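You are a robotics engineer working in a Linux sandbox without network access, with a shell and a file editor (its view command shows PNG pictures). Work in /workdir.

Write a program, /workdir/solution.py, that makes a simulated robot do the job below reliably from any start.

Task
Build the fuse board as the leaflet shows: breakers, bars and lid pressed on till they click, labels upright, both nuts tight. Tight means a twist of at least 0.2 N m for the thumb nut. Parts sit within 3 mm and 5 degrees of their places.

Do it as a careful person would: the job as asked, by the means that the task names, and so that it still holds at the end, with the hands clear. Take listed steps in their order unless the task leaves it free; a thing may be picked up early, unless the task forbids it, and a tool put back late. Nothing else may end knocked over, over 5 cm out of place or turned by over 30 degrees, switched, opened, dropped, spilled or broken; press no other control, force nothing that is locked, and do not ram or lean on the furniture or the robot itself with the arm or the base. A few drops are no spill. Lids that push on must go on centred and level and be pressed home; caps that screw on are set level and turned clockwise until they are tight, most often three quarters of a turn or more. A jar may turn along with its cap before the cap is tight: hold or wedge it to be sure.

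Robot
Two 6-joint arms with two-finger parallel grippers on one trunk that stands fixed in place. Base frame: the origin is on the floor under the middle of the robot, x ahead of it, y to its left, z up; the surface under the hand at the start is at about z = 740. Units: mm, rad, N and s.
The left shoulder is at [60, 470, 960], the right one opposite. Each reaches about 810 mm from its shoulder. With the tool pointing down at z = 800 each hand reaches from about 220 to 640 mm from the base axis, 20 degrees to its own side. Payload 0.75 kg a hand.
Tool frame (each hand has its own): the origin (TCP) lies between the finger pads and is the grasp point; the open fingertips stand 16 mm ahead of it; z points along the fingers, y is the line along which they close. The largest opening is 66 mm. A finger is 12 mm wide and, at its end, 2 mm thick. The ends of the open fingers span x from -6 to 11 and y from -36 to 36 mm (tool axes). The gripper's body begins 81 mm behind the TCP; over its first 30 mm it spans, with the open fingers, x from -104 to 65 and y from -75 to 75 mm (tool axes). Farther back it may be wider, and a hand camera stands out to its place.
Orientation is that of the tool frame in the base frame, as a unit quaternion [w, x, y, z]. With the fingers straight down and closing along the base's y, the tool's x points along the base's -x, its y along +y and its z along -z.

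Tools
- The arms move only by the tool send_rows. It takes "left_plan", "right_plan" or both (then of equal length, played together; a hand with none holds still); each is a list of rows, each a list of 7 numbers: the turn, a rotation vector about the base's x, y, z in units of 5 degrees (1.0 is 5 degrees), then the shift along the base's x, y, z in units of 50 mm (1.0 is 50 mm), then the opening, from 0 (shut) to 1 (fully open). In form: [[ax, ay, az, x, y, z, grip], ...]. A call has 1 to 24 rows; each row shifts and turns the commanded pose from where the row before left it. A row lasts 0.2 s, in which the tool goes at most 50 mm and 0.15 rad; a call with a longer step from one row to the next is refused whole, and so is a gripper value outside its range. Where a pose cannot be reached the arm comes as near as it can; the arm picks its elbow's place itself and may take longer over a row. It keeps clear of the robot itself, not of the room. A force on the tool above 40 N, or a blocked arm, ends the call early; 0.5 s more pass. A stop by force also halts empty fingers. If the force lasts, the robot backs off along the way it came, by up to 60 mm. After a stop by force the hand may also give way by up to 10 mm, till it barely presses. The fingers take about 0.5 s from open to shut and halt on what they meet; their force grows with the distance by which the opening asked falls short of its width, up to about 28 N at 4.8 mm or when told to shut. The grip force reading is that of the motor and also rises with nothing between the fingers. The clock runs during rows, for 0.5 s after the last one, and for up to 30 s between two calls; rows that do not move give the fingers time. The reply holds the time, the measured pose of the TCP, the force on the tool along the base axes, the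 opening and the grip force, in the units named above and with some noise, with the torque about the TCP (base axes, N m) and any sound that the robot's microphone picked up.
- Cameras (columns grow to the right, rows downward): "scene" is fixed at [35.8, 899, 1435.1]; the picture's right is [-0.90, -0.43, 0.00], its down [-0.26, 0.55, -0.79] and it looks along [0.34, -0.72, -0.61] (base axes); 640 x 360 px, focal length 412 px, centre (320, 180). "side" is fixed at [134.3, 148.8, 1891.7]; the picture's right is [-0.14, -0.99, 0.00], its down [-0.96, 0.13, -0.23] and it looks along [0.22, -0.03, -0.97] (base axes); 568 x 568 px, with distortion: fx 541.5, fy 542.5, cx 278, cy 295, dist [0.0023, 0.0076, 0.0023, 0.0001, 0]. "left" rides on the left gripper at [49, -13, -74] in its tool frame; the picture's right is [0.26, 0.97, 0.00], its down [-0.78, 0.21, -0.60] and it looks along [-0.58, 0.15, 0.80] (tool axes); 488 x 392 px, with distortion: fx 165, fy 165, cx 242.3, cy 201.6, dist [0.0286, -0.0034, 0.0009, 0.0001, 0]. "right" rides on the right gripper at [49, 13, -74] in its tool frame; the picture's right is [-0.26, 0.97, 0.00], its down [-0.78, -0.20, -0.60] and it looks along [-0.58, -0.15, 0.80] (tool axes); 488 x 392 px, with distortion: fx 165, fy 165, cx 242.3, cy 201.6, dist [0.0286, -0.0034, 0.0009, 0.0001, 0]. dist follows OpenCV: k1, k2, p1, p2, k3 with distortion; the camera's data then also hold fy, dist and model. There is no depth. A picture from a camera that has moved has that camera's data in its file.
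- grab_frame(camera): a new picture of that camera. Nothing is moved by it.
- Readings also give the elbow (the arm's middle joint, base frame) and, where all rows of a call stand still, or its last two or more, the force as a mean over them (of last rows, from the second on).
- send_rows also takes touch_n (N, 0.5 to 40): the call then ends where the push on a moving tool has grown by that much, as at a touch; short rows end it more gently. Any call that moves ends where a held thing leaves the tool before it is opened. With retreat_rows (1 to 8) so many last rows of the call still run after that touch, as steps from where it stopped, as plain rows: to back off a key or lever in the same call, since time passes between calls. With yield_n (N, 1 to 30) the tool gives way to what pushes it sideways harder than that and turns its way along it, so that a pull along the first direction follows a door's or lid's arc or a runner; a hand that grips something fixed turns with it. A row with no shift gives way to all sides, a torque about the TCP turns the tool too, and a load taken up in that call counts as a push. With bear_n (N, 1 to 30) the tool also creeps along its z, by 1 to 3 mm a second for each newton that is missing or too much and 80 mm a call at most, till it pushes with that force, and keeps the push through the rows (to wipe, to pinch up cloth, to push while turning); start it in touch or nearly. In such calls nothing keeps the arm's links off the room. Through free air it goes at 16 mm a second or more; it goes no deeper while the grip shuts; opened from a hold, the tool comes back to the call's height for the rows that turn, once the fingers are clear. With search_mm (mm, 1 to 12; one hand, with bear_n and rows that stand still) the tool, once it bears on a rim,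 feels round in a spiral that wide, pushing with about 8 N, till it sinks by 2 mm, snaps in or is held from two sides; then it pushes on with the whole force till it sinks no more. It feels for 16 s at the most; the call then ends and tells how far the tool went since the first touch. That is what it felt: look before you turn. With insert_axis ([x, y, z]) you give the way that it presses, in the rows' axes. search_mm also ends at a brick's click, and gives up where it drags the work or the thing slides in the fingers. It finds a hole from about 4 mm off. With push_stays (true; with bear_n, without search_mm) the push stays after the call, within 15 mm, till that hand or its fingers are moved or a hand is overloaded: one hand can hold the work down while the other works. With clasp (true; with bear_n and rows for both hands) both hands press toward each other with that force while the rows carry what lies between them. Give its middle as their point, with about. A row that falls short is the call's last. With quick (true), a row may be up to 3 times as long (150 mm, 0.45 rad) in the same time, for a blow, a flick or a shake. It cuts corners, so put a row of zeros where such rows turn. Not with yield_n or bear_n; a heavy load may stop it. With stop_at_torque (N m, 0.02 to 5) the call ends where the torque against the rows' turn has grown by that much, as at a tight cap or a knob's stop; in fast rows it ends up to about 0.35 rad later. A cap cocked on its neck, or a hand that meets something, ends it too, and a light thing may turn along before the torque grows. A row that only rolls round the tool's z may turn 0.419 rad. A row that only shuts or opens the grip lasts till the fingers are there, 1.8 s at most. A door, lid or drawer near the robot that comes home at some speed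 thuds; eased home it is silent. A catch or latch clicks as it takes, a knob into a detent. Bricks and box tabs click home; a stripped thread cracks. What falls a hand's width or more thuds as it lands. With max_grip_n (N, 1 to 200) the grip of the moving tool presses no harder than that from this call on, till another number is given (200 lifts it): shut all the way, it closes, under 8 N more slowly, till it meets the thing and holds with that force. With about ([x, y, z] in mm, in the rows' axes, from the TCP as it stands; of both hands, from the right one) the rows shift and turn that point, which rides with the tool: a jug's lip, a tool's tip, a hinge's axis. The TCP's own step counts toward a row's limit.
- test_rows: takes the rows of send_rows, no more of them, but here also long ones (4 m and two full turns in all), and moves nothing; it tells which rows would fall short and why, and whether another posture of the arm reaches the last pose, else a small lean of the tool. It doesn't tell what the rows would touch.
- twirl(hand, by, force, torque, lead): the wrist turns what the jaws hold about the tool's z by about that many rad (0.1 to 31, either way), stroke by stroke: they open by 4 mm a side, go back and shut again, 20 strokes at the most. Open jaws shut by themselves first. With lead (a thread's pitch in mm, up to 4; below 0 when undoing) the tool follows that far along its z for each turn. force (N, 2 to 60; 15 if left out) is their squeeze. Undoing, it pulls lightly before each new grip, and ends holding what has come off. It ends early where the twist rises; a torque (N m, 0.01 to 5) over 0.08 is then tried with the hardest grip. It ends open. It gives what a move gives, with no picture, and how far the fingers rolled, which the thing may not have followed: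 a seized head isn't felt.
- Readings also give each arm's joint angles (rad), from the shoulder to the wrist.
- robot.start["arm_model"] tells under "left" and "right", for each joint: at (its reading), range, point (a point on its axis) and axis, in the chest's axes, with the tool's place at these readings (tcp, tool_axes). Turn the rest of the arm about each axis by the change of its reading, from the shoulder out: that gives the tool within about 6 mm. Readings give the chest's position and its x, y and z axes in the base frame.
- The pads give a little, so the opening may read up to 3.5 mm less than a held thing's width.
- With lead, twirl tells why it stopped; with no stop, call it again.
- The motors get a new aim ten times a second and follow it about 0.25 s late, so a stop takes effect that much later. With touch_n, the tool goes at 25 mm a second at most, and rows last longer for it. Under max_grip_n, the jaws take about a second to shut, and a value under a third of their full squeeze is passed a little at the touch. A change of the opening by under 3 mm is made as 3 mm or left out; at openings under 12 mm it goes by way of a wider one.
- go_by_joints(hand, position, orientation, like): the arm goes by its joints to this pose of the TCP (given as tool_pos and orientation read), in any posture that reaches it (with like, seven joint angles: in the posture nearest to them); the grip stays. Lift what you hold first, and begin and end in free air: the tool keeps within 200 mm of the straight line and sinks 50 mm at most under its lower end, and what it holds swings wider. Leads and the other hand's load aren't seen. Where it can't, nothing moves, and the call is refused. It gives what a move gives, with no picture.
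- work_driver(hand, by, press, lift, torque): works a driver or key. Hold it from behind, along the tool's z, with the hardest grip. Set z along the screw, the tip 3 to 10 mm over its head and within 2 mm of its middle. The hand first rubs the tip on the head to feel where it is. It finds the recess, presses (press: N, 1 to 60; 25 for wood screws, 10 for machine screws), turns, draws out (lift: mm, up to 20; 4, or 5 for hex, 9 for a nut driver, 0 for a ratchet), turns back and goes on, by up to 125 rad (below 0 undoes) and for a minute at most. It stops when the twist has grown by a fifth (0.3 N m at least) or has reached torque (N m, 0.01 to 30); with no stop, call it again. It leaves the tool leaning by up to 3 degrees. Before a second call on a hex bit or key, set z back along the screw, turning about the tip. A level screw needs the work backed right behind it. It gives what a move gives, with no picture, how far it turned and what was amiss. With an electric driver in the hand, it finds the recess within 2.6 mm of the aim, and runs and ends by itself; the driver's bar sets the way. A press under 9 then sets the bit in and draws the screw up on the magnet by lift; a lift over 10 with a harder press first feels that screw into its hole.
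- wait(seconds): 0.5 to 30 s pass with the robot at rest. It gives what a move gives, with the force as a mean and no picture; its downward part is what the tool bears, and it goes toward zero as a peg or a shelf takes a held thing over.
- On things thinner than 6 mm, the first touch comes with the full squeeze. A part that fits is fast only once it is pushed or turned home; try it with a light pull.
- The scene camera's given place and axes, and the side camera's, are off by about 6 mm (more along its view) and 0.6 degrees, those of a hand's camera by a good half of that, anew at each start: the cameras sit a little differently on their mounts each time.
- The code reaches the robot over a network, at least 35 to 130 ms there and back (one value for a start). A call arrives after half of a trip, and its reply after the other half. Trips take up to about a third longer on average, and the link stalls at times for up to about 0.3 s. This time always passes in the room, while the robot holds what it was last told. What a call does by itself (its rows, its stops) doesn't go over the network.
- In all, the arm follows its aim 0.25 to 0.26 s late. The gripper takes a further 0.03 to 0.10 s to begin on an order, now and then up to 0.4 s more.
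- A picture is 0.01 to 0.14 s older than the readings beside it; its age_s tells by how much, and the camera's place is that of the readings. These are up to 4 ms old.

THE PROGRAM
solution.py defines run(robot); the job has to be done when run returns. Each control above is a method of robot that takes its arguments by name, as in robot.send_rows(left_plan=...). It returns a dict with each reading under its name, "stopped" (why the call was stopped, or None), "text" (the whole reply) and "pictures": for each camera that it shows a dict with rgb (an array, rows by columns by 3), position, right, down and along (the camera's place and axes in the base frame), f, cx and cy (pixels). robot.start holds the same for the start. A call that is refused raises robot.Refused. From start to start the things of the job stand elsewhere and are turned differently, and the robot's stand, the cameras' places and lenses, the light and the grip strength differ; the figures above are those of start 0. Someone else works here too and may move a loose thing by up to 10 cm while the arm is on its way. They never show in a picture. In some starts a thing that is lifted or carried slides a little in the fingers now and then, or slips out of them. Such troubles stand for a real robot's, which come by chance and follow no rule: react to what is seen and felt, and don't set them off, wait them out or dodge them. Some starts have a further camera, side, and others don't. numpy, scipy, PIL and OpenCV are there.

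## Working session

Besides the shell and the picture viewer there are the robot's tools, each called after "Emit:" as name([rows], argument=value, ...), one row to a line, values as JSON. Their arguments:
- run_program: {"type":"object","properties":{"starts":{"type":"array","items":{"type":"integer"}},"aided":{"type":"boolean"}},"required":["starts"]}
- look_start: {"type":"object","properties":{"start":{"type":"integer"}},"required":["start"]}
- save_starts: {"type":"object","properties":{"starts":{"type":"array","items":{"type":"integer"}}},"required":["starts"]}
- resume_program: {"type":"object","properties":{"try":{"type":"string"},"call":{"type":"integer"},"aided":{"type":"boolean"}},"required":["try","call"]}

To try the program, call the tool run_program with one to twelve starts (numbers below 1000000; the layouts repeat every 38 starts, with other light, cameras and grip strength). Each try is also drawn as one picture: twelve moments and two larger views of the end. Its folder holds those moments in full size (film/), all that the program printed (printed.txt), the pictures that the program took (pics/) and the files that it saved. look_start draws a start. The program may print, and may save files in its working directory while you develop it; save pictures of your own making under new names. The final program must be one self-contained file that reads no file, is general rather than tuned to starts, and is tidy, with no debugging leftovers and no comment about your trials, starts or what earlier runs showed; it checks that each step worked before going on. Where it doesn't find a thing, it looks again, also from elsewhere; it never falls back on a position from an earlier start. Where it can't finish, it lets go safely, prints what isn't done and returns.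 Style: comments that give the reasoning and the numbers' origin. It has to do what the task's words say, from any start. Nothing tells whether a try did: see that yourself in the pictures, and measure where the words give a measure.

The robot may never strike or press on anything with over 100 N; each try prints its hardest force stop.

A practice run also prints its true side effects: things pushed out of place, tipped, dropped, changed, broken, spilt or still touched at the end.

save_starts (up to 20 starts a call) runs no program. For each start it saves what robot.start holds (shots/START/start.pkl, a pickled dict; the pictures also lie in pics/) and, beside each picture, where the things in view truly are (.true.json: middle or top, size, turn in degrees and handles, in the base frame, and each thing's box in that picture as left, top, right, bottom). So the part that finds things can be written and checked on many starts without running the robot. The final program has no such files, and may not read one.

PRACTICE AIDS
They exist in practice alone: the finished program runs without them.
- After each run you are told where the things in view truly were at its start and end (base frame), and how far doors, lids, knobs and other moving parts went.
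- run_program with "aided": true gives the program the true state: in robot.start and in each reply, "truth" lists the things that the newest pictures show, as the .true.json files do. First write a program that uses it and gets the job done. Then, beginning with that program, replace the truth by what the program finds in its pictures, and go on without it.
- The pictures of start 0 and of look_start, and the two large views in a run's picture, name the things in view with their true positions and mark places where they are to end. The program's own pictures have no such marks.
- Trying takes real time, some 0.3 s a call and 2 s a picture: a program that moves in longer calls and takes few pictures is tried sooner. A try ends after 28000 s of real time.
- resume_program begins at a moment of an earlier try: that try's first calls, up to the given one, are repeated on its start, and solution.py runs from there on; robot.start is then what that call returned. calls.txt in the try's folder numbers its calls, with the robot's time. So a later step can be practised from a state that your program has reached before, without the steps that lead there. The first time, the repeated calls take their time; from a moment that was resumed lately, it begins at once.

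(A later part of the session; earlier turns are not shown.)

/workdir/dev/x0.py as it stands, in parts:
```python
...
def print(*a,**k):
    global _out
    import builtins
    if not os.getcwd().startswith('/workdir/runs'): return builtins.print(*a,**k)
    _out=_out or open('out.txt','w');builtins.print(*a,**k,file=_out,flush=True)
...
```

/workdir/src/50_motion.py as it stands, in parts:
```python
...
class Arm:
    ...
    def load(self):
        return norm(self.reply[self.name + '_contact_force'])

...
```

```bash
cd /workdir; sed -n '/== blank/,/== cover/p' runs/013_start19/out.txt | grep -v "take.*False" | cut -c1-170 | awk '$1<700 || $1>775' | head -110
```

```text
 561 == blank t 1050 wall 1527 wait 1330 pics 104
 561  pick blank right cost 22 at [-152.7 -420.1    5.8] tilt 99 w 46 pad [ 0.  -3.  58.5] lean 39 > 60 to [ -0.9 -79.7   5.9] True
 564    look r fixed 0.58 hand [-2.9  1.6  0.5] blank 174/228 moved [ 0.9 -1.9 -0. ][-0.1 -0.   0.6] 
 565     line err [ 2.2 -1.  -0.2] 
 566     line err [ 1.9 -1.1  0.7] 
 567     line err [ 0.4 -1.5 -0.4] 
 568     holds 45.2 32.8
 571    look r fixed 0.77 hand [ 3.5 -1.6 -0.6] blank 81/119 moved [ 3.9 -1.8 -0.9][-0.8  0.4 -1. ]  part [ 6.4 -8.1 74.4][-0.5  0.7 -1. ]
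 571     hold [-0.1  0.5  0.4][-0.3 -0.8  0.8] 
 572     line err [-0.7  1.1 -1.4]  part [ 1.6 -1.5 42.1][ 0.8 -0.6 -0. ]
 573    look r fixed 0.75 hand [0.1 0.2 0.2] blank 72/120 moved [0.1 0.  0.2][-0.1  0.4  0.4]  part [ 1.8 -1.5 42.3][ 0.7 -0.2  0.3]
 573     hold [-0.   0.2 -0.1][ 0.5 -0.2  0.1] 
 574     line err [-1.5  1.2 -3.4]  part [ 0.5 -1.3 35.1][0.8 0.1 0.1]
 575     line err [-2.   1.1 -2.1]  part [ 0.1 -1.4 34.4][ 0.8 -0.2  0.3]
 576     line err [-0.4  1.2 -0.5]  part [ 1.8 -1.2 23.1][ 1.2 -0.4  0.1]
 577     line err [ 3.4 -0.5  4.5]  part [ 4.   0.2 22.3][ 1.4 -0.9 -0.4]
 578    look r fixed 0.75 hand [0.3 0.2 0.2] blank 84/125 moved [ 0.2 -0.1  0.3][-0.5  0.5  0.2]  part [ 4.1 -0.  22.6][ 0.9 -0.4 -0.2]
 578     hold [ 0.1  0.2 -0.1][ 0.4 -0.6  0.3] 
 579     line err [-0.3 -1.  -4.4]  part [-0.3 -0.7  8.1][ 0.6 -0.1 -0.1]
 580     line err [-0.   1.6  5.3]  part [0.2 1.8 7.6][ 1.7 -0.9  0.2]
 581     line err [-0.4  0.8 -3.6]  part [-0.1 -0.2 14. ][ 0.9 -0.5  0.1]
 582    look r fixed 0.75 hand [-0.3  0.7  0.1] blank 73/123 moved [-0.2  0.7  0. ][-0.2  0.3 -0.1]  part [-0.   0.  14.1][ 0.7 -0.3  0.1]
 582     hold [0.  0.2 0. ][-0.  -0.2  0.2] refused [ 0.2  0.7 -0.3][ 0.7 -0.2  0.5]
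 583     line err [-1.1  1.2  2.2]  part [-0.9  0.3 14.8][ 0.9 -0.3  0.4]
 584     line err [-0.   1.6  2.1]  part [ 0.3  0.6 12.7][ 0.8 -0.4  0.1]
 585     line err [1.1 2.3 9.3]  part [ 1.6  1.7 11.7][ 1.5 -0.9  0. ]
 586     line err [-0.9 -1.3 -5.2]  part [-2.3 -2.1 12.3][ 0.5 -0.3  0.2]
 587    look r fixed 0.75 hand [0.  0.4 0.1] blank 71/120 moved [0.2 0.9 0.1][ 0.9 -0.   0.1]  part [-2.1 -1.7 12.5][ 1.4 -0.3  0.3]
 587     hold [0.  0.1 0. ][0.2 0.9 0.1] refused [ 0.4  0.9 -0.6][4.2 1.2 2.8]
 588     line err [0.  0.4 1.9]  part [-1.2 -0.3 14.5][ 0.7 -0.5  0.1]
 589     line err [0.3 0.9 4.4]  part [-0.9  0.3 15.1][ 0.9 -0.6  0.1]
 590     line err [1.  3.7 9.9]  part [ 0.   3.3 12.2][ 1.3 -1.1  0.3]
 591     line err [-1.8  1.1 -4.8]  part [-2.5 -1.  12.7][ 0.4 -0.8  0.6]
 592    look r fixed 0.76 hand [-0.2 -0.1 -0.2] blank 76/121 moved [-0.4 -0.5 -0.6][-1.1  0.8 -0.1]  part [-2.8 -1.7 12.1][-0.7 -0.1  0.5]
 592     hold [-0.2  0.1  0.4][ 0.2 -1.1  0.6] 
 593     line err [ 1.8 -0.7  4.1]  part [ 1.1 -2.6 16.7][ 0.7 -0.8  0.2]
 594     line err [ 2.8 -0.9  2. ]  part [ 2.1 -2.8 12.6][ 0.8 -0.4 -0.4]
 595     line err [2.4 1.1 7.9]  part [ 1.9 -0.5 10.2][ 1.4 -0.9 -0.1]
 596     line err [ 0.4  0.6 -1.8]  part [-0.4  0.5 15.8][ 0.8 -0.4  0.2]
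 597    look r fixed 0.74 hand [-0.1  0.2  0.5] blank 69/119 moved [-0.2 -0.3  0.8][-0.1  0.4 -0.9]  part [-0.6  0.  16.6][ 0.6 -0.  -0.7]
 597     hold [ 0.1  0.1 -0.6][-0.7 -0.3  0.7] refused [ 0.7  0.7 -1.5][-0.9 -0.2  0.7]
 598     line err [-0.7  0.4  0.8]  part [-1.5  0.2 13.3][ 0.7 -0.2  0. ]
 599     line err [0.7 0.8 1.4]  part [-0.2  0.7 12. ][ 0.8 -0.1  0.3]
 600     line err [1.  1.5 8.4]  part [ 0.4  1.5 10.7][ 1.1 -0.9  0.2]
 601     line err [-1.5  0.  -2.1]  part [-3.3 -1.2 15.5][ 0.7 -0.5  0.2]
 602    look r fixed 0.74 hand [ 0.2  0.1 -0.3] blank 75/120 moved [ 0.1 -0.1 -0.3][-0.4  0.4 -0.1]  part [-3.1 -1.3 15.2][ 0.3 -0.1  0.1]
 602     hold [ 0.   0.  -0.1][ 0.2 -0.3  0.4] 
 603     line err [-1.   0.2  1. ]  part [-3.1 -1.3 13.5][ 0.9 -0.1  0.5]
 604     line err [ 1.  -0.5  2.5]  part [-0.8 -1.6 13.1][ 0.9 -0.2  0. ]
 605     line err [2.1 2.  9.5]  part [ 0.6  1.1 11.8][ 1.2 -1.   0.1]
 606     line err [-2.1  1.6 -3.1]  part [-2.8 -0.1 14.5][0.8 0.2 0.2]
 607    look r fixed 0.74 hand [ 0.  -0.   0.1] blank 72/121 moved [-0.2 -0.3  0.3][-0.   0.4 -0.3]  part [-2.9 -0.4 14.8][ 0.7  0.6 -0. ]
 607     hold [ 0.   0.  -0.3][-0.1 -0.2  0.6] refused [ 0.1  0.4 -0.4][ 2.  -0.6  2. ]
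 608     line err [1.8 0.6 2.8]  part [ 1.3 -1.1 15.3][ 0.8  0.1 -0.3]
 609     line err [ 1.3 -0.   0.7]  part [ 0.8 -1.8 11.3][ 0.7  0.1 -0.7]
 610     line err [0.8 1.8 7.3]  part [0.6 0.2 9.5][ 1.1 -0.8  0.3]
 611     line err [-0.3 -1.9 -7.8]  part [-1.1 -2.1  9.7][ 0.2 -0.8  0.1]
 612    look r fixed 0.75 hand [ 0.3  0.1 -0.1] blank 88/117 moved [0.5 0.9 0. ][ 1.7 -0.5 -0.4]  part [-0.5 -1.1  9.8][ 1.9 -1.3 -0.3]
 612     hold [0.1 0.  0. ][-0.6  1.7 -0. ] 
 613     line err [ 0.3 -0.   1. ]  part [-0.7 -0.1 13.6][ 0.5 -0.4  0. ]
 614     line err [2.4 0.7 7.4]  part [1.7 0.6 9.7][ 1.4 -1.5 -0.1]
 615     line err [-0.9  0.9 -0.2]  part [-2.9 -0.8 17.3][ 0.7 -0.2  0.1]
 616    look r fixed 0.74 hand [-0.2 -0.3  0.1] blank 75/120 moved [-0.2 -0.6  0.2][-0.3  0.1 -0. ]  part [-3.2 -1.4 17.6][ 0.4 -0.1  0.1]
 616     hold [-0.   0.1 -0.2][ 0.  -0.3  0.1] 
 617     line err [-0.6  1.4  3.1]  part [-2.6 -0.6 15.7][ 1.  -0.5  0.4]
 618     line err [-0.1  1.5  2.1]  part [-2.  -0.1 12.7][ 0.9 -0.3  0.1]
 619     line err [1.8 1.8 8.4]  part [ 0.2  0.3 10.7][ 1.1 -1.  -0.1]
 620     line err [-1.1 -1.6 -7.5]  part [-1.  -2.6  9.9][ 0.  -0.7  0.3]
 621    look r fixed 0.76 hand [-0.1  0.2 -0.3] blank 89/116 moved [-0.1  1.3 -0.3][ 2.2 -0.3 -0.3]  part [-1.  -1.3  9.7][ 2.3 -1.  -0. ]
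 621     hold [-0.  -0.1  0.1][-0.5  2.3  0.1] 
 622     line err [-0.   0.3  3.2]  part [-0.1 -0.4 15.7][ 0.6 -0.1  0. ]
 623     line err [-0.4  1.8  5.4]  part [-0.6  0.9  7.6][ 1.5 -0.3  0.1]
 624     press 12 F [5.3, 2.6, 9.3] z 73.0  part [-1.7  1.7  6.1][ 0.9 -0.3  0.2]
 625     press 20 F [6.3, 4.8, 14.5] z 72.7  part [-1.7  1.7  5.7][ 0.7 -0.4  0.3]
 626     press 27 F [-2.0, 0.5, 21.7] z 71.4  part [-1.8  1.6  4.4][ 0.6 -0.3  0.3]
 627     press 33 F [1.8, 2.8, 22.7] z 71.0  part [-1.9  1.4  4. ][ 0.5 -0.3  0.2]
 628     press 39 F [17.6, 11.9, 21.6] z 70.5  part [-1.8  1.5  3.5][ 0.5 -0.4  0.2]
 629    look r fixed 0.75 hand [-0.   0.3  0.1] blank 80/102 moved [0.2 0.  0. ][-0.7 -0.2 -0.7]  part [-2.1  1.4  3.5][-0.2 -0.6 -0.5]
 629     hold [0.  0.1 0.1][-0.7 -0.8  0. ] 
 632     line err [-0.7 -0.7 -2.1] 
 632   inserted False
 633    look r fixed 0.77 hand [ 0.2  0.  -0.1] blank 97/124 moved [ 0.4 -0.9  0.1][-1.4 -1.6 -2. ] 
 636    look r fixed 0.67 hand [ 0.7 -0.5 -0.4] blank 105/139 moved [ 0.4  0.1 -0.2][-0.  -0.9 -0.1] 
 636   lies_in True [-1.5  0.9  3.4][-1.2 -3.3 -2.8]
 636   thumb
 640    look l fixed 0.74 hand [-1.2 -0.2  0.1] blank 35/49 moved [-0.  0. -0.][ 0.1 -0.  -0. ] 
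 641     line err [-0.5 -0.7  2.6] 
 642     press 12 F [5.0, -4.3, 12.5] z 89.5 
 643     press 20 F [4.5, -3.7, 16.9] z 88.7 
 644     press 27 F [5.7, -5.2, 22.3] z 88.5 
 645     press 33 F [12.4, -10.9, 26.9] z 88.1 
 646    >> ['stopped in row 2 (left hand): the force on the tool passed its limit at 40 N (the readings are from after the stop); the commanded']
 647     line err [ 2.6 -2.8 14.2] 
 648    look l fixed 0.72 hand [-0.  -0.8 -0.3] blank 16/23 moved [ 0.2  1.4 -0.7][-2.3  0.5  0.2] 
 649     line err [ 3.5 -4.5 22.2] 
 653    look l fixed 0.59 hand [-0.3  0.2 -0.5] blank 49/81 moved [-0.2 -0.3  0.6][-1.1 -0.2  1.5] 
 653   lies_in True [-1.2  2.4  3.2][-4.4 -3.2 -1. ]
 653  pick blank left cost 34 at [ -2.8 -76.3  40.7] tilt 5 w 44 pad [ 0.   0.  58.5] lean 34 > 30 to [-152.4  223.     0. ] False
 655    look l fixed 0.80 hand [ 0.3 -0.4  0.4] blank 50/65 moved [-0.2 -0.2  0.1][ 0.1  0.1 -0.2] 
 656     line err [ 1.4 -1.1  4.2] 
 657     line err [ 1.5 -0.3  0.8] 
 658     holds 44.1 32.6
 658   put
 661    look l fixed 0.55 hand [-1.  -0.1  0.3] blank 52/61 moved [-2.7  0.2  0.8][ 0.2  2.  -0.3] 
 661     hold [ 1.   0.2 -0. ][-0.2  1.9  0.2] 
 662     line err [-0.2  0.1  2.8] 
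 665     line err [0.2 0.2 1.7] 
 665  pick blank left cost 17 at [-152.9  223.    33.7] tilt 0 w 44 pad [ 0.   3.  58.5] lean 38 > 37 to [ -1.5 -79.    5.9] True
 667    look l fixed 0.64 hand [-0.1 -0.2 -0.1] blank 158/170 moved [ 0.5 -0.6  0.1][ 0.1 -0.4 -0.1] 
 668     line err [-0.5  0.3  0.9] 
```

```bash
cd /workdir; cat dev/q.py; ./py dev/q.py 013_start19 150 156; ./py dev/q.py 013_start19 177 181;  ./py dev/q.py 013_start19 213 220; ./py dev/q.py 013_start19 641 646; sed -n '/== blank/,/== cover/p' runs/013_start19/out.txt | grep -v "take.*False" | cut -c1-170 | awk '($1>=665 && $1<685)'
```

```text
import sys,pickle,numpy as np
np.set_printoptions(precision=3,suppress=True,linewidth=200)
L=pickle.load(open('/workdir/runs/%s/log.pkl'%sys.argv[1],'rb'))
for n,name,kw,r,x in L:
    if int(sys.argv[2])<=n<=int(sys.argv[3]) and name!='grab_frame':
        a=x.get('arm') or kw.get('hand') or [k for k in kw if '_plan' in k][0][:-5]
        print(n,name[:4],a[0],'rows',len(kw.get(a+'_plan',[])),'q',np.delete(r[a+'_joint angles'],2),'aim',x.get('aims',[0])[-1],'F',np.array(r[a+'_contact_force']),r[a+'_opening'],[t[:200] for t in x.get('text',[]) if 'reach' in t or 'heard' in t or 'posture' in t])
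150 send l rows 4 q [ 0.726  1.145  0.757 -0.675  0.651  1.276] aim [ 0.733  1.142  0.735 -0.678  0.66   1.279] F [-15.2  16.    3.9] 55.9 []
151 send l rows 7 q [ 0.726  1.182  0.705 -0.653  0.67   1.264] aim [ 0.728  1.176  0.696 -0.659  0.661  1.272] F [-15.6  14.2   6.8] 55.9 []
152 send l rows 4 q [ 0.728  1.183  0.703 -0.663  0.675  1.276] aim [ 0.727  1.194  0.722 -0.66   0.683  1.281] F [ 6.3 -6.7 10.4] 55.9 []
153 send l rows 4 q [ 0.73   1.176  0.721 -0.679  0.665  1.288] aim [ 0.727  1.213  0.733 -0.654  0.696  1.281] F [ 22.4 -19.8  11.5] 55.9 []
154 send l rows 4 q [ 0.731  1.173  0.723 -0.672  0.679  1.279] aim [ 0.727  1.215  0.743 -0.649  0.708  1.282] F [-0.2  2.6 14.8] 55.9 []
155 send l rows 4 q [ 0.731  1.175  0.723 -0.672  0.681  1.278] aim [ 0.727  1.215  0.752 -0.645  0.719  1.281] F [ 21.8 -17.3  14. ] 55.9 []
156 send l rows 4 q [ 0.731  1.162  0.74  -0.679  0.679  1.288] aim [ 0.727  1.215  0.761 -0.64   0.73   1.281] F [-2.   0.4  1.3] 55.9 []
178 send l rows 6 q [ 0.618  1.112  0.695 -0.016  0.735  2.279] aim [ 0.615  1.103  0.695 -0.018  0.722  2.285] F [-13.6   9.6   4.8] 0.0 []
179 send l rows 4 q [ 0.618  1.11   0.703 -0.019  0.731  2.281] aim [ 0.618  1.13   0.708 -0.018  0.754  2.283] F [-6.2  4.7 12.6] 0.0 []
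180 send l rows 4 q [ 0.623  1.108  0.703 -0.026  0.745  2.286] aim [ 0.618  1.149  0.719 -0.018  0.772  2.282] F [ 13.4 -11.3  18.9] 0.0 []
181 send l rows 4 q [ 0.62   1.138  0.724 -0.028  0.768  2.279] aim [ 0.618  1.166  0.729 -0.018  0.789  2.282] F [ 5.4 -3.4  0.2] 0.0 []
213 send l rows 4 q [ 0.703  1.162  0.656 -0.421  0.766 -2.091] aim [ 0.705  1.15   0.651 -0.425  0.757 -2.087] F [-14.7  12.8   3.7] 55.9 []
214 send l rows 6 q [ 0.705  1.197  0.625 -0.428  0.766 -2.082] aim [ 0.705  1.182  0.626 -0.431  0.747 -2.077] F [-11.4  11.2   3.9] 55.9 []
215 send l rows 4 q [ 0.707  1.196  0.635 -0.44   0.757 -2.068] aim [ 0.706  1.205  0.642 -0.428  0.778 -2.071] F [ 18.  -17.3   7.8] 55.9 []
216 send l rows 4 q [ 0.707  1.192  0.641 -0.44   0.759 -2.075] aim [ 0.706  1.215  0.653 -0.424  0.793 -2.068] F [ 1.5  0.5 10.8] 55.9 []
217 send l rows 4 q [ 0.709  1.189  0.644 -0.436  0.773 -2.084] aim [ 0.706  1.215  0.663 -0.42   0.808 -2.068] F [10.5 -8.  12.3] 55.7 []
218 send l rows 4 q [ 0.709  1.187  0.642 -0.433  0.791 -2.093] aim [ 0.706  1.215  0.671 -0.416  0.82  -2.068] F [-0.1  1.9 12.6] 55.7 []
219 send l rows 4 q [ 0.71   1.183  0.649 -0.436  0.792 -2.086] aim [ 0.706  1.215  0.68  -0.412  0.833 -2.068] F [ 28.  -23.1  13.1] 55.7 []
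641 send l rows 6 q [ 0.775  1.016  0.73  -0.232  0.962 -2.211] aim [ 0.773  1.015  0.723 -0.233  0.965 -2.209] F [ 2.6 -2.4  5.8] 0.0 []
642 send l rows 4 q [ 0.775  1.018  0.726 -0.234  0.972 -2.213] aim [ 0.776  1.034  0.736 -0.228  0.991 -2.211] F [ 5.  -4.3 12.5] 0.0 []
643 send l rows 4 q [ 0.775  1.018  0.73  -0.237  0.979 -2.211] aim [ 0.776  1.051  0.748 -0.225  1.004 -2.211] F [ 4.5 -3.7 16.9] 0.0 []
644 send l rows 4 q [ 0.775  1.014  0.735 -0.239  0.981 -2.211] aim [ 0.776  1.066  0.758 -0.222  1.016 -2.21 ] F [ 5.7 -5.2 22.3] 0.0 []
645 send l rows 4 q [ 0.775  1.014  0.733 -0.243  0.986 -2.21 ] aim [ 0.776  1.078  0.767 -0.219  1.026 -2.209] F [ 12.4 -10.9  26.9] 0.0 []
646 send l rows 4 q [ 0.775  1.012  0.735 -0.244  0.986 -2.206] aim [ 0.776  1.091  0.776 -0.217  1.036 -2.209] F [ 5.1 -4.7  0.3] 0.0 []
 665     line err [0.2 0.2 1.7] 
 665  pick blank left cost 17 at [-152.9  223.    33.7] tilt 0 w 44 pad [ 0.   3.  58.5] lean 38 > 37 to [ -1.5 -79.    5.9] True
 667    look l fixed 0.64 hand [-0.1 -0.2 -0.1] blank 158/170 moved [ 0.5 -0.6  0.1][ 0.1 -0.4 -0.1] 
 668     line err [-0.5  0.3  0.9] 
 669     line err [-0.5 -0.1 -0.4] 
 670     holds 43.9 33.3
 670 !! blank: the left arm can not reach there
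 670   recover
 671   put
 673    look l fixed 0.64 hand [ 0.4 -1.   0.4] blank 125/139 moved [ 0.5 -1.1  0.5][-0.4 -0.4  0.3] 
 673     hold [ 0.   0.1 -0.1][ 0.5  0.1 -0. ] 
 674     line err [-0.6 -0.7  2.3] 
 677     line err [ 0.2  0.5 -0.6] 
 677  pick blank left cost 20 at [-176.7 -108.4   33.7] tilt 0 w 44 pad [ 0.   3.  58.5] lean 38 > 37 to [ -1.5 -79.1   5.9] True
 679    look l fixed 0.70 hand [ 0.2  0.1 -0.3] blank 155/167 moved [ 0.9 -0.   0.2][ 0.1 -0.2 -0.2] 
 680     line err [ 1.1 -0.6  2.2] 
 681     line err [ 0.5 -0.9  1.9] 
 682     line err [-0.   0.5 -0.8] 
 683     holds 43.9 33.1
 683 !! blank: the left arm can not reach there
 683   recover
 684   put
```

```bash
cd /workdir; sed -n '/== sleeve/,/== cover/p' runs/013_start19/out.txt | grep -v "take.*False" | cut -c1-170 | awk '($1<800 || $1>=823)'| head -70; sed -n '/== comb/,/== sleeve/p' runs/013_start19/out.txt | grep -v "take.*False" | cut -c1-150 | grep -v "hold \[" | head -70
```

```text
 775 == sleeve t 1414 wall 2086 wait 1848 pics 147
 775  pick sleeve right cost 17 at [-143.4 -330.7   19.6] tilt 0 w 16 pad [ 0.  0. 30.] lean 7 > 8 to [-209.   -90.1    0. ] False
 779    look r fixed 0.61 hand [-1.8  0.6 -0.4] sleeve 53/60 moved [0.6 0.1 0. ][0.  0.  1.2] 
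 780     line err [6.4 2.4 7. ] 
 781     line err [4.2 2.8 0.2] 
 782     line err [ 4.7  2.  -1.4] 
 784     line err [5.4 2.8 1.5] 
 784 !! sleeve: the fingers missed the sleeve
 784   recover
 784  pick sleeve right cost 17 at [-142.7 -330.6   19.6] tilt 0 w 16 pad [ 0.  0. 30.] lean 7 > 8 to [-216.8 -100.4    0. ] False
 786    look r fixed 0.56 hand [-0.   0.2  1. ] sleeve 55/60 moved [0.4 0.1 0. ][ 0.  -0.  -0.6] 
 787     line err [ 5.9  1.5 -0.2] 
 788     line err [4.9 2.2 0.7] 
 789     line err [ 3.9  2.2 -0.2] 
 791     line err [3.6 3.1 1.9] 
 791 !! sleeve: the fingers missed the sleeve
 791   recover
 791  pick sleeve right cost 18 at [-142.3 -330.6   19.6] tilt 0 w 16 pad [ 0.  0. 30.] lean 30 > 30 to [-215.7  -84.4    0. ] False
 793    look r fixed 0.59 hand [-0.1  0.1 -0.2] sleeve 34/52 moved [-0.6  0.  -0. ][ 0.  -0.  -0.1] 
 794     line err [3.8 1.1 0.2] 
 795     line err [ 4.1  2.4 -0.7] 
 796     line err [ 3.7  2.2 -0.9] 
 797     holds 14.4 33.2
 797   put
 799    look r fixed 0.55 hand [1.9 0.4 0. ] sleeve 40/47 moved [2.3 0.4 0.6][ 0.   0.1 -0.1] 
 799     hold [ 0.1  0.4 -0.6][0.2 0.1 0.1] 
 823    look l fixed 0.73 hand [ 0.2  0.2 -0.3] sleeve 41/54 moved [0.5 0.2 0. ][-0.3 -0.7 -1.3] 
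 823   lies_in True [ 0.6 -0.3  0.2][-0.4 -0.8 -1.6]
 823 == sleeve t 1517 wall 2219 wait 1957 pics 155
 823  pick sleeve right cost 11 at [  96.3 -315.4   20.1] tilt 0 w 16 pad [ 0.  0. 30.] lean 30 > 30 to [  -1.4 -120.6   21.8] True
 827    look r fixed 0.54 hand [-1.4 -0.7 -0.9] sleeve 19/42 moved [ 0.3  0.3 -0. ][-0.  -0.  -0.1] 
 827     take sleeve True [  96.5 -315.    20. ] 20/44 gain 176/128 [-1.1 -0.5 -0. ][0.  0.  0.1]
 827 !! sleeve: the sleeve is not where it was
 827   recover
 827  pick sleeve right cost 13 at [  96.5 -315.    20. ] tilt 0 w 16 pad [ 0.  0. 30.] lean 30 > 30 to [  -1.5 -120.6   21.8] True
 830    look r fixed 0.55 hand [ 0.5 -1.4  0.5] sleeve 85/91 moved [ 0.2 -0.9 -0.1][ 0.1 -0.  -0.2] 
 831     line err [5.5 1.5 5.3] 
 832     line err [5.2 1.9 2.2] 
 833     line err [6.6 1.9 5.5] 
 835     line err [4.7 1.8 2.4] 
 835 !! sleeve: the fingers missed the sleeve
 835   recover
 835  pick sleeve right cost 14 at [  96.7 -315.9   19.9] tilt 0 w 16 pad [ 0.  0. 30.] lean 30 > 30 to [  -1.5 -120.7   21.8] True
 838    look r fixed 0.64 hand [-0.8  0.7 -0.4] sleeve 16/40 moved [-0.4  0.3  0. ][-0.  -0.  -0.2] 
 838 !! sleeve: the sleeve is not where it was
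 838   recover
 838   seek
 840    look r fixed 0.65 hand [ 0.2 -0.3 -0.1]  
 842    look r fixed 0.71 hand [-0.3  1.  -0.1]  
 842     take sleeve True [  96.2 -315.6   20. ] 63/80 gain 545/418 [-1.7  0.2  0. ][ 0.2 -0.2  0.4]
 842  pick sleeve right cost 14 at [  96.2 -315.6   20. ] tilt 0 w 16 pad [ 0.  0. 30.] lean 53 > 53 to [  -1.7 -120.7   21.8] True
 844    look r fixed 0.51 hand [-0.2  1.3  1.3] sleeve 46/54 moved [ 0.4  2.3 -0. ][0.1 0.  0.4] 
 845     line err [3.7 2.  4.7] 
 846     line err [5.1 2.8 5.9] 
 847     line err [5.6 1.2 5.5] 
 849     line err [3.5 0.  0.3] 
 849 !! sleeve: the fingers missed the sleeve
 849   recover
 849  pick sleeve right cost 16 at [  96.6 -313.2   20. ] tilt 0 w 16 pad [ 0.  0. 30.] lean 30 > 30 to [  -1.7 -120.7   21.8] True
 852    look r fixed 0.59 hand [ 0.7 -2.5 -0.9] sleeve 86/90 moved [ 0.  -2.7 -0.1][ 0.   0.1 -0.6] 
 853     line err [5.6 0.8 7.3] 
 854     line err [4.7 2.  2. ] 
 855     line err [4.  2.3 2.7] 
 857     line err [3.3 1.6 1.8] 
 857 !! sleeve: the fingers missed the sleeve
 857   recover
 857  pick sleeve right cost 17 at [  96.6 -316.    19.9] tilt 0 w 16 pad [ 0.  0. 30.] lean 30 > 30 to [  -1.7 -120.7   21.8] True
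 860    look r fixed 0.59 hand [-0.8  0.9 -0.9] sleeve 17/43 moved [-0.5  0.3 -0. ][-0.  -0.   0.3] 
 860 !! sleeve: the sleeve is not where it was
 860   recover
 718 == comb t 1311 wall 1938 wait 1718 pics 133
 718  pick comb left cost 16 at [-139.1   10.3   12.2] tilt 0 w 10 pad [  0.  -75.5  24. ] lean 15 > 15 to [-51.6   1.7  31.9] True
 721    look l fixed 0.69 hand [ 0.2 -0.8  0.2] comb 341/455 moved [ 0.3  0.3 -0. ][-0.  -0.   0.1] 
 722     line err [-2.2 -1.  -0.2] 
 723     line err [ 0.1 -0.3 -0. ] 
 724     holds 8.9 33.5
 726    look l fixed 0.74 hand [-0.4  0.3 -0.1] comb 81/139 moved [-0.5  0.6 -0.8][-0.1 -0.2  0.3]  part [ 0.4  1.9 46.6][-0.3 -0.6 -0.1]
 727     line err [-1.4  1.2 -2.2]  part [-1.8  1.3 16.3][0.2 0.4 0.2]
 728    look l fixed 0.68 hand [ 0.1 -0.  -0.2] comb 79/142 moved [ 0.3 -0.  -0.4][-0.  -0.3 -0.1]  part [-1.5  1.3 15.9][0.2 0.  0.1]
 729     line err [-1.4  0.4 -2.5]  part [-1.3  0.4 10.9][ 0.3  0.1 -0. ]
 730     line err [-0.7  0.4 -5.2]  part [-1.5  0.5  6.5][0.6 0.6 0.5]
 731     line err [0.3 1.6 2. ]  part [0.1 1.6 0.9][-0.1  0.2  0.1]
 732    look l fixed 0.68 hand [ 0.1 -0.2  0.2] comb 64/160 moved [ 0.  -1.6  0.9][ 0.5 -0.5  0.1]  part [0.2 0.1 1.9][ 0.4 -0.3  0.2]
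 735     line err [ 0.   0.1 -1.2] 
 735   inserted False
 736    look l fixed 0.68 hand [-1.1  0.8 -0. ] comb 126/258 moved [ 1.1  2.2 -1.6][ 1.4 -3.3 -0.4] 
 736     take comb True [-40.7   2.5  40.1] 142/273 gain 1932/1017 [ 1.3  0.5 -0.5][ 0.6 -9.7 -0.3]
 736   lies_in False [ 2.9  1.2 -0.7][  1.8 -13.5  -0.3]
 736   make_room
 736  pick earth left cost 0 at [-196.8  131.6   16.8] tilt 1 w 55 pad [ 0.  0. 22.] lean 8 > 8 to [-192.9    9.4    0. ] False
 739    look l fixed 0.61 hand [ 1.3  0.2 -0.4] earth 155/235 moved [ 0.6 -0.5 -0. ][ 0.  -0.   1.7] 
 740     line err [0.1 0.4 0.2] 
 741     line err [-0.4  0.3  1.1] 
 742     holds 54.7 33.0
 742   put
 744    look l fixed 0.63 hand [-0.3 -0.2  0. ] earth 128/208 moved [-0.5  0.2 -1.5][ 0.8  2.3 -0.2] 
 745     line err [-0.9  0.7  0.5] 
 748     line err [0.8 0.2 1. ] 
 748  pick comb left cost 30 at [-41.5   1.9  43. ] tilt 2 w 10 pad [  0.  -75.5  24. ] lean 30 > 30 to [-51.4   1.6  31.9] True
 750    look l fixed 0.77 hand [ 0.3 -1.3  1.1] comb 195/420 moved [-0.7 -0.5  0. ][ 0.  -0.  -0.7] 
 750     take comb True [-42.1   0.7  44.1] 194/425 gain 2688/1583 [ 0.2 -0.7  1.1][-0.5 -1.  -0.2]
 751     line err [ 1.1 -1.4  1.4] 
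 752     line err [-1.  -0.9 -0.2] 
 753     holds 8.9 33.1
 755    look l fixed 0.76 hand [-0.2  0.3 -0.1] comb 81/142 moved [ 0.6  0.1 -1.6][-1.5  0.1 -0.5]  part [ 1.3 -0.2 41. ][-1.8 -0.1 -0.6]
 756     line err [-0.2 -0.8 -1.3]  part [-0.2 -0.7 17.2][ 0.2  0.  -0. ]
 757    look l fixed 0.74 hand [-0.1 -0.2  0.1] comb 79/140 moved [ 0.1 -0.3  0.2][-0.2  0.1 -0.1]  part [-0.1 -1.  17.4][-0.   0.2 -0.1]
 758     line err [-1.1 -0.5  0.4]  part [-0.7 -0.5 13.6][-0.   0.3 -0.4]
 759     line err [ 0.6 -1.2  3.3]  part [ 0.6 -1.5  1.4][-0.8 -0.2  0. ]
 760    look l fixed 0.70 hand [ 0.1 -0.   0.3] comb 64/143 moved [-0.1 -0.1  1.5][0.6 0.4 0. ]  part [ 0.6 -1.5  2.9][-0.2  0.2  0. ]
 763     line err [-0.9 -0.1 -3.7] 
 763   inserted False
 764    look l fixed 0.77 hand [-0.1 -0.2 -0.4] comb 143/287 moved [0.7 0.  1.1][ 0.1 -2.9  0. ] 
 764     take comb True [-41.5  -0.7  46. ] 155/306 gain 2341/1310 [ 0.7 -0.6  0.7][-0.3 -4.2 -0. ]
 766    look l fixed 0.66 hand [-0.3  1.2 -0.5] comb 240/333 moved [ 0.9  2.6 -3. ][0.6 2.4 0.6] 
 766   lies_in True [2.9 0.4 2.3][ 0.1 -4.6  0.6]
 766   thumb
 769    look l fixed 0.74 hand [ 0.6 -0.3  0.6] comb 143/431 moved [-0.7  0.2  0.1][-0.4  0.8 -0.6] 
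 770     line err [ 1.  -0.9  2.2] 
 771     press 12 F [12.9, -11.0, 12.8] z 70.8 
 772     press 20 F [4.8, -5.4, 15.8] z 70.6 
 773    >> ['heard: snap']
 773     press 27 F [19.2, -15.8, 23.2] z 69.3 
 775     line err [-0.5 -0.4  0.5] 
 775 == sleeve t 1414 wall 2086 wait 1848 pics 147
```

```bash
cd /workdir; ./py - <<'E'
import pickle,numpy as np
np.set_printoptions(precision=0,suppress=True,linewidth=200)
L=pickle.load(open('/workdir/runs/013_start19/log.pkl','rb'))
for n,name,kw,r,x in L:
    if x.get('arm')=='right' and 'wanted' in x and (540<n<580 or 605<n<640 or 775<n<860): print(n,x['by'][:6],'err',(x['q']-x['wanted'])*1e3,'bias',x['bias']*1e3,'way',x['way'],'aim-q',(x['aims'][-1]-x['q'])*1e3,x['q'].round(1).tolist())
E
```

```text
563 travel err [  6.  -6.  -4. -13.   2.  10.] bias [ 1.  5. -7. -2.  4. -4.] way [-1.  1.  1.  1. -1. -1.] aim-q [ -8.  -2.   4.  17.   0. -17.] [0.0, 0.6, 1.8, 0.8, 1.2, -2.2]
565 line err [  2.   1.  -9. -11.  -1.   7.] bias [ 1.  5. -7. -1.  4. -5.] way [-1.  1. -1.  1. -1. -1.] aim-q [ -7.  -6.  -5.  20.   3. -19.] [-0.0, 0.6, 1.8, 0.8, 1.2, -2.2]
566 line err [  3.  -4.  -5. -15.  -5.  13.] bias [ 0.  5. -6. -1.  4. -5.] way [-1.  1.  1.  1. -1. -1.] aim-q [ -8.  -5.   7.  22.   8. -24.] [-0.0, 0.7, 1.8, 0.8, 1.1, -2.3]
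567 line err [  1.   0.  -4. -13.   0.   8.] bias [ 0.  6. -6. -1.  4. -6.] way [-1.  1.  1.  1.  1. -1.] aim-q [ -6.  -7.  10.  23.  11. -22.] [-0.0, 0.7, 1.8, 0.8, 1.1, -2.3]
570 travel err [ -4.   3.  31.  33. -12. -41.] bias [-0.  6. -5. -0.  4. -6.] way [ 1.  1.  1.  1. -1. -1.] aim-q [  6.  -8. -35. -26.  11.  32.] [0.5, 1.0, 0.8, 1.1, 0.9, 1.7]
572 line err [  1.  -2.  19.  35. -13. -42.] bias [ 0.  6. -6. -1.  5. -6.] way [ 1.  1.  1.  1. -1. -1.] aim-q [  4.  -5. -27. -31.  13.  36.] [0.5, 1.1, 0.8, 1.2, 0.8, 1.6]
574 line err [  1.   5.   9.  32.  -3. -29.] bias [ 0.  6. -6. -2.  5. -5.] way [ 1.  1.  1. -1. -1.  1.] aim-q [  3. -11. -18. -31.   8.  29.] [0.5, 1.1, 0.8, 1.3, 0.8, 1.5]
575 line err [  1.   1.  14.  33.  -3. -37.] bias [ 0.  5. -7. -2.  6. -4.] way [ 0. -1. -1. -1.  1.  1.] aim-q [  1. -47. -33. -37.  12.  41.] [0.5, 1.1, 0.8, 1.3, 0.8, 1.5]
576 line err [ -0.   2.  10.  40.  -5. -40.] bias [ 0.  5. -8. -3.  6. -4.] way [-0.  1. -1.  1. -1. -1.] aim-q [ -0. -10. -31. -35.   6.  34.] [0.5, 1.1, 0.8, 1.3, 0.8, 1.5]
577 line err [ -5.  -4.   8.  40.  -8. -41.] bias [ 0.  5. -8. -3.  6. -4.] way [ 1.  1. -1. -1. -1.  1.] aim-q [  8.  -4. -27. -40.  10.  42.] [0.5, 1.1, 0.8, 1.3, 0.8, 1.5]
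579 line err [ -2.   4.  15.  33.  -6. -36.] bias [ 1.  6. -8. -3.  6. -3.] way [ 1.  1.  1. -1. -1. -0.] aim-q [  7. -10. -21. -37.  11.  38.] [0.5, 1.1, 0.8, 1.3, 0.8, 1.5]
606 line err [  1.   7.   4.  29.   2. -26.] bias [  1.   2. -12. -10.   5.   4.] way [-0. -1.  1. -1.  1.  1.] aim-q [ -1. -60. -14. -36.   7.  34.] [0.5, 1.1, 0.8, 1.4, 0.8, 1.4]
608 line err [-2.  3. -7. 14.  1. -3.] bias [  1.   2. -13. -10.   5.   4.] way [-1.  1. -1. -1. -1.  1.] aim-q [ -1. -14. -17. -26.   1.  16.] [0.5, 1.1, 0.8, 1.4, 0.8, 1.4]
609 line err [ -1.  -2.   9.  24.  -9. -13.] bias [  1.   1. -12. -11.   5.   5.] way [ 1.  1.  1. -1. -1.  0.] aim-q [  4. -12. -18. -37.  10.  26.] [0.5, 1.1, 0.8, 1.4, 0.8, 1.4]
610 line err [ -1.  -6.  -1.  23.   4. -24.] bias [  1.   1. -12. -11.   6.   5.] way [ 1.  1. -1.  1. -1. -1.] aim-q [  5.  -6. -23. -27.  -1.  26.] [0.5, 1.1, 0.8, 1.4, 0.8, 1.4]
611 line err [ -2.   7.  17.  32.  -8. -53.] bias [  1.   1. -12. -11.   6.   5.] way [ 1. -1.  1. -1. -1.  1.] aim-q [  6. -61. -27. -41.  10.  62.] [0.5, 1.1, 0.8, 1.4, 0.8, 1.4]
613 line err [ -1.  -2.   7.  18.  -3. -21.] bias [  2.   1. -13. -12.   6.   5.] way [ 1.  1. -1. -1.  1.  1.] aim-q [  6. -10. -32. -29.  13.  33.] [0.5, 1.1, 0.8, 1.3, 0.8, 1.4]
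614 line err [ -1. -10.   6.  24.  -6. -30.] bias [  2.   1. -13. -12.   6.   6.] way [ 1.  1. -1.  1. -1. -1.] aim-q [  7.  -1. -31. -29.   9.  34.] [0.5, 1.1, 0.8, 1.3, 0.8, 1.4]
615 line err [  0.   0.   9.  26.  -2. -27.] bias [  2.   1. -13. -12.   6.   6.] way [ 1. -1.  1. -1.  1.  1.] aim-q [  4. -54. -19. -36.  12.  38.] [0.5, 1.1, 0.8, 1.3, 0.8, 1.4]
617 line err [  1.  -3.   3.  14.   2. -16.] bias [  2.   1. -14. -13.   6.   7.] way [-1.  1. -1.  1.  1. -1.] aim-q [ -2.  -9. -28. -19.  10.  20.] [0.5, 1.1, 0.8, 1.3, 0.8, 1.4]
618 line err [  0.   0.   3.  25.  -0. -23.] bias [  2.   1. -14. -13.   6.   7.] way [ 0.  1. -1. -1. -1.  1.] aim-q [  1. -10. -29. -36.   3.  35.] [0.5, 1.1, 0.8, 1.3, 0.8, 1.4]
619 line err [ -0. -10.   4.  25.  -4. -25.] bias [  2.   1. -14. -13.   6.   8.] way [-0.  1. -1.  1. -1. -1.] aim-q [  1.  -1. -31. -31.   7.  30.] [0.5, 1.1, 0.8, 1.3, 0.8, 1.4]
620 line err [ -1.   4.  19.  25.  -9. -47.] bias [  2.   1. -14. -13.   6.   8.] way [-0. -1. -1. -1.  1.  1.] aim-q [  1. -58. -45. -36.  19.  60.] [0.5, 1.1, 0.8, 1.3, 0.8, 1.4]
622 line err [ -1.  -6.   7.  15.  -0. -13.] bias [  2.   1. -14. -14.   7.   8.] way [ 1.  1. -1. -1.  1.  1.] aim-q [  5.  -6. -35. -28.  12.  28.] [0.5, 1.1, 0.8, 1.2, 0.8, 1.5]
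623 line err [  1.  -7.   6.  21.   0. -14.] bias [  2.   1. -15. -14.   7.   9.] way [-0.  1. -1.  1. -1. -1.] aim-q [  1.  -2. -32. -28.   2.  20.] [0.5, 1.2, 0.8, 1.3, 0.8, 1.5]
632 line err [ -2.   1.   9.  18.   2. -17.] bias [  2.   1. -15. -14.   7.   9.] way [ 1. -1.  1. -1.  1.  1.] aim-q [  7. -54. -21. -30.   9.  31.] [0.5, 1.1, 0.8, 1.2, 0.8, 1.5]
635 travel err [  0.  40. -83. -11.  57.  14.] bias [  2.   1. -15. -15.   7.   9.] way [ 1.  1.  1. -1. -1.  1.] aim-q [  4. -50.  69.  -7. -57.   0.] [0.8, 1.1, 0.5, -0.0, 1.2, -0.3]
637 travel err [ -4.   5. -14.  -6.   5.  10.] bias [  2.   1. -15. -14.   6.   8.] way [-1. -1.  1.  1.  1.  1.] aim-q [  2. -38.   1.  -5.   4.   3.] [0.0, -0.4, 2.1, 0.1, 1.5, 0.1]
778 travel err [ -7.  26. -42.  -5.  28.   3.] bias [  2.   0. -14. -13.   5.   8.] way [ 1.  1.  1. -0. -1. -1.] aim-q [ 12. -35.  32.  -4. -26.   4.] [0.5, 0.6, 1.5, 0.0, 1.2, -0.1]
780 line err [  1.   4. -35.  -9.  26.   4.] bias [  3.  -0. -13. -13.   5.   8.] way [ 1. -1.  1.  0. -1. -1.] aim-q [  9. -56.  31.  -2. -30.  -1.] [0.6, 0.6, 1.5, 0.0, 1.2, -0.1]
781 line err [  2.  19. -37.  -6.  26.   1.] bias [  3.  -0. -12. -13.   4.   7.] way [ 0.  1.  1.  1. -1. -1.] aim-q [  4. -30.  31.  -1. -28.   1.] [0.6, 0.7, 1.5, 0.0, 1.1, -0.1]
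782 line err [ -1.  19. -31.  -3.  16.  -0.] bias [  3.  -1. -12. -12.   3.   7.] way [-1. -1.  1.  1. -1. -1.] aim-q [  1. -73.  29.  -1. -21.   1.] [0.6, 0.7, 1.5, 0.0, 1.1, -0.1]
784 line err [ -0.  18. -39.  -2.  25.   6.] bias [  3.  -1. -11. -12.   3.   7.] way [-1. -1. -1.  1.  1. -1.] aim-q [  2. -75.  18.   1. -18.  -4.] [0.6, 0.6, 1.4, 0.0, 1.2, -0.1]
785 travel err [ -9.  16. -24.  15.   8. -13.] bias [  3.  -2. -10. -11.   2.   6.] way [-1.  1.  1.  1. -1. -1.] aim-q [  9. -26.  18. -22. -10.  16.] [0.5, 0.5, 1.6, 0.2, 1.1, 1.1]
787 line err [ -7.  11. -20.  10.  -1. -10.] bias [  3.  -2. -10. -12.   2.   6.] way [ 1.  1.  1. -1. -1.  1.] aim-q [ 13. -27.  19. -23.  -6.  22.] [0.5, 0.6, 1.6, 0.2, 1.0, 1.1]
788 line err [ -3.   8. -18.   6.   1. -13.] bias [  3.  -3.  -9. -12.   1.   7.] way [ 1.  1.  1. -1. -1. -1.] aim-q [ 13. -25.  17. -23.  -5.  17.] [0.5, 0.6, 1.6, 0.2, 1.0, 1.0]
789 line err [ -2.   7. -13.   7.  -3. -15.] bias [  4.  -3.  -8. -12.   1.   7.] way [ 1. -1.  1. -1. -1.  1.] aim-q [ 13. -64.  15. -26.  -2.  27.] [0.5, 0.6, 1.6, 0.2, 1.0, 1.0]
791 line err [ -0.   7. -20.   5.   7.  -4.] bias [  4.  -3.  -8. -12.   1.   8.] way [ 1. -1. -1. -1.  1.  1.] aim-q [ 13. -65.   2. -23.  -2.  21.] [0.5, 0.5, 1.6, 0.2, 1.1, 1.1]
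792 travel err [ -3.  12. -17.   7.   6.  -7.] bias [  4.  -4.  -7. -13.   0.   8.] way [-1.  1.  1.  1. -1. -1.] aim-q [  5. -27.  14. -14.  -8.  12.] [0.3, 0.7, 1.5, 0.5, 1.3, 0.9]
794 line err [ -3.   8. -15.   6.   2.   3.] bias [  4.  -4.  -6. -13.  -0.   9.] way [ 1.  1.  1. -1. -1. -1.] aim-q [ 10. -29.  18. -18.  -9.   7.] [0.3, 0.7, 1.5, 0.6, 1.3, 0.9]
795 line err [ -0.  11. -19.   5.   3.  -1.] bias [  4.  -5.  -6. -13.  -1.   9.] way [ 1.  1.  1.  1. -1. -1.] aim-q [  9. -32.  22. -13.  -8.   7.] [0.3, 0.7, 1.5, 0.6, 1.2, 0.8]
796 line err [ -1.  11. -18.   7.   3.   2.] bias [  5.  -6.  -5. -14.  -1.   9.] way [ 1. -1.  1. -1. -1. -0.] aim-q [ 11. -71.  22. -20.  -9.   9.] [0.3, 0.7, 1.5, 0.6, 1.2, 0.8]
798 travel err [ -3.   8. -12.  14.  -9. -16.] bias [  5.  -6.  -5. -14.  -1.   9.] way [ 1.  1.  1.  1. -1. -1.] aim-q [ 11. -26.  10. -21.   4.  22.] [0.8, 0.8, 1.2, 0.7, 1.0, 1.6]
800 line err [ -1.   1.  -3.  16.  -7. -15.] bias [  5.  -6.  -4. -14.  -1.   9.] way [ 1.  1.  1.  1. -1. -1.] aim-q [ 10. -22.   6. -24.   5.  25.] [0.8, 0.9, 1.3, 0.7, 0.9, 1.6]
803 line err [ -2.   7.  -5.  17. -11. -19.] bias [  5.  -6.  -4. -14.  -1.   9.] way [ 1. -1. -1. -1.  1.  1.] aim-q [ 10. -66. -10. -30.  14.  34.] [0.8, 0.8, 1.3, 0.7, 1.0, 1.6]
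804 travel err [-3.  7.  0. -9. -9.  3.] bias [  5.  -7.  -4. -15.  -0.  10.] way [-1. -1.  1. -1.  1. -1.] aim-q [  5. -47.  -2.  -9.  13.   4.] [0.0, -0.4, 2.1, 0.1, 1.5, 0.1]
826 travel err [  7. -10.  24. -38. -50.  37.] bias [  5.  -7.  -4. -14.   1.   9.] way [ 1.  1.  1. -1. -1.  1.] aim-q [  1.  -8. -25.  20.  43. -22.] [0.4, 0.9, 1.0, -0.2, 0.7, -2.7]
829 travel err [  1.  30. -74.  -0.  50.  -1.] bias [  4.  -6.  -4. -13.   1.   9.] way [-1.  1.  1. -1. -1.  1.] aim-q [  1. -48.  71. -16. -56.  15.] [0.4, 1.0, 0.8, -0.0, 0.8, 0.2]
831 line err [ -1.  20. -58.   2.  37.  -0.] bias [  4.  -7.  -4. -13.   1.   9.] way [-1. -1.  1. -0. -1.  1.] aim-q [  2. -81.  61. -16. -48.  14.] [0.4, 1.0, 0.9, -0.0, 0.8, 0.2]
832 line err [ -0.  22. -52.   3.  30.  -2.] bias [  4.  -7.  -3. -13.  -0.   9.] way [-0.  1.  1. -1. -1.  1.] aim-q [  5. -41.  55. -19. -40.  16.] [0.4, 1.0, 0.9, -0.0, 0.7, 0.2]
833 line err [ -0.  24. -68.  -2.  44.  -2.] bias [  4.  -8.  -3. -13.  -1.   9.] way [ 0. -1.  1. -1. -1.  1.] aim-q [  5. -86.  73. -16. -58.  16.] [0.4, 1.0, 0.9, -0.0, 0.7, 0.2]
835 line err [ -0.  34. -79.   4.  54.  -4.] bias [  4.  -8.  -2. -13.  -1.   9.] way [ 0. -1. -1.  1.  1. -1.] aim-q [   5. -100.   65.  -15.  -55.    9.] [0.4, 1.0, 0.8, -0.0, 0.9, 0.2]
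837 travel err [  2.  -5.   9.   5. -38.  -6.] bias [  4.  -8.  -1. -13.  -2.   9.] way [-1.  1.  1.  1. -1. -1.] aim-q [ -0. -15.  -8. -14.  29.  12.] [0.3, 0.9, 0.9, 0.3, 0.8, 2.6]
839 travel err [ -4.  21. -38.   4.  23.  -1.] bias [  4.  -8.  -2. -14.  -1.   9.] way [ 1. -1.  1. -1.  1. -1.] aim-q [ 11. -80.  38. -21. -23.   7.] [0.5, 0.8, 0.9, -0.1, 1.2, 0.5]
841 travel err [ 10.   3.  -7. -41. -14.  30.] bias [  4.  -8.  -1. -14.  -2.   9.] way [ 1.  1. -1. -1.  1. -1.] aim-q [ -3. -22.  -7.  23.  14. -24.] [0.5, 0.9, 0.7, -0.3, 1.3, -2.0]
843 travel err [  1.   6. -11. -72.   1.  70.] bias [  4.  -8.  -1. -13.  -1.   9.] way [ 0.  1. -1. -1. -1.  1.] aim-q [ -5. -27.   3.  54.  -7. -56.] [0.5, 0.9, 1.2, -1.2, 0.6, -1.5]
845 line err [  3.   3.  -3. -64.  -1.  64.] bias [  4.  -9.  -0. -12.  -1.   8.] way [-1.  1.  1.  1. -1. -1.] aim-q [ -2. -28.   7.  51.  -6. -59.] [0.5, 0.9, 1.2, -1.2, 0.6, -1.5]
846 line err [  2.   4.  -4. -86.  -2.  88.] bias [  4.  -9.  -0. -12.  -1.   8.] way [-1.  1. -1. -1. -1.  1.] aim-q [ -3. -29.  -5.  68.  -4. -75.] [0.5, 1.0, 1.2, -1.3, 0.5, -1.4]
847 line err [ -0.   4.  -4. -84.  -2.  75.] bias [  3. -10.   0. -11.  -1.   7.] way [-1. -1.  1.  1.  1. -1.] aim-q [ -1. -70.   9.  72.   4. -71.] [0.5, 1.0, 1.2, -1.3, 0.5, -1.4]
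849 line err [ -1.   9.  -5. -55.  -2.  52.] bias [  3. -10.   0. -11.  -1.   6.] way [-1. -1.  1.  1.  1. -1.] aim-q [  0. -76.  12.  48.   5. -53.] [0.5, 0.9, 1.2, -1.3, 0.6, -1.5]
851 travel err [ -0.  24. -57.  -0.  39.  -2.] bias [  3. -10.   1. -10.  -1.   6.] way [-1.  1.  1.  0. -1.  1.] aim-q [  1. -46.  60.  -9. -47.  13.] [0.4, 1.0, 0.9, 0.0, 0.8, 0.0]
853 line err [ -1.  15. -55.  -6.  38.   8.] bias [  3. -11.   2. -10.  -1.   6.] way [-0. -1.  1. -1. -1.  1.] aim-q [  4. -80.  63.  -7. -51.   4.] [0.4, 1.0, 0.9, 0.0, 0.8, 0.0]
854 line err [ -0.  23. -56.   3.  36.  -3.] bias [  3. -11.   2.  -9.  -2.   5.] way [ 1.  1.  1.  1. -1. -1.] aim-q [  6. -46.  63. -10. -48.   5.] [0.4, 1.0, 0.9, 0.0, 0.7, 0.0]
855 line err [  2.  23. -59.  -2.  45.   1.] bias [  3. -11.   3. -10.  -3.   6.] way [ 1. -1.  1. -1. -1.  1.] aim-q [  5. -88.  68. -10. -59.   9.] [0.4, 1.0, 0.9, 0.0, 0.7, 0.0]
857 line err [  1.  25. -59.  -2.  44.   1.] bias [  3. -11.   3.  -9.  -3.   5.] way [ 1. -1. -1.  1.  1. -1.] aim-q [  3. -94.  51.  -4. -46.   1.] [0.4, 1.0, 0.8, 0.0, 0.9, 0.0]
859 travel err [  7.   1.  -2. -31. -29.  30.] bias [  3. -12.   4.  -9.  -4.   5.] way [ 1.  1.  1. -1. -1.  1.] aim-q [ -1. -24.   7.  18.  18. -20.] [0.5, 1.0, 0.9, -0.3, 0.8, -2.5]
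```

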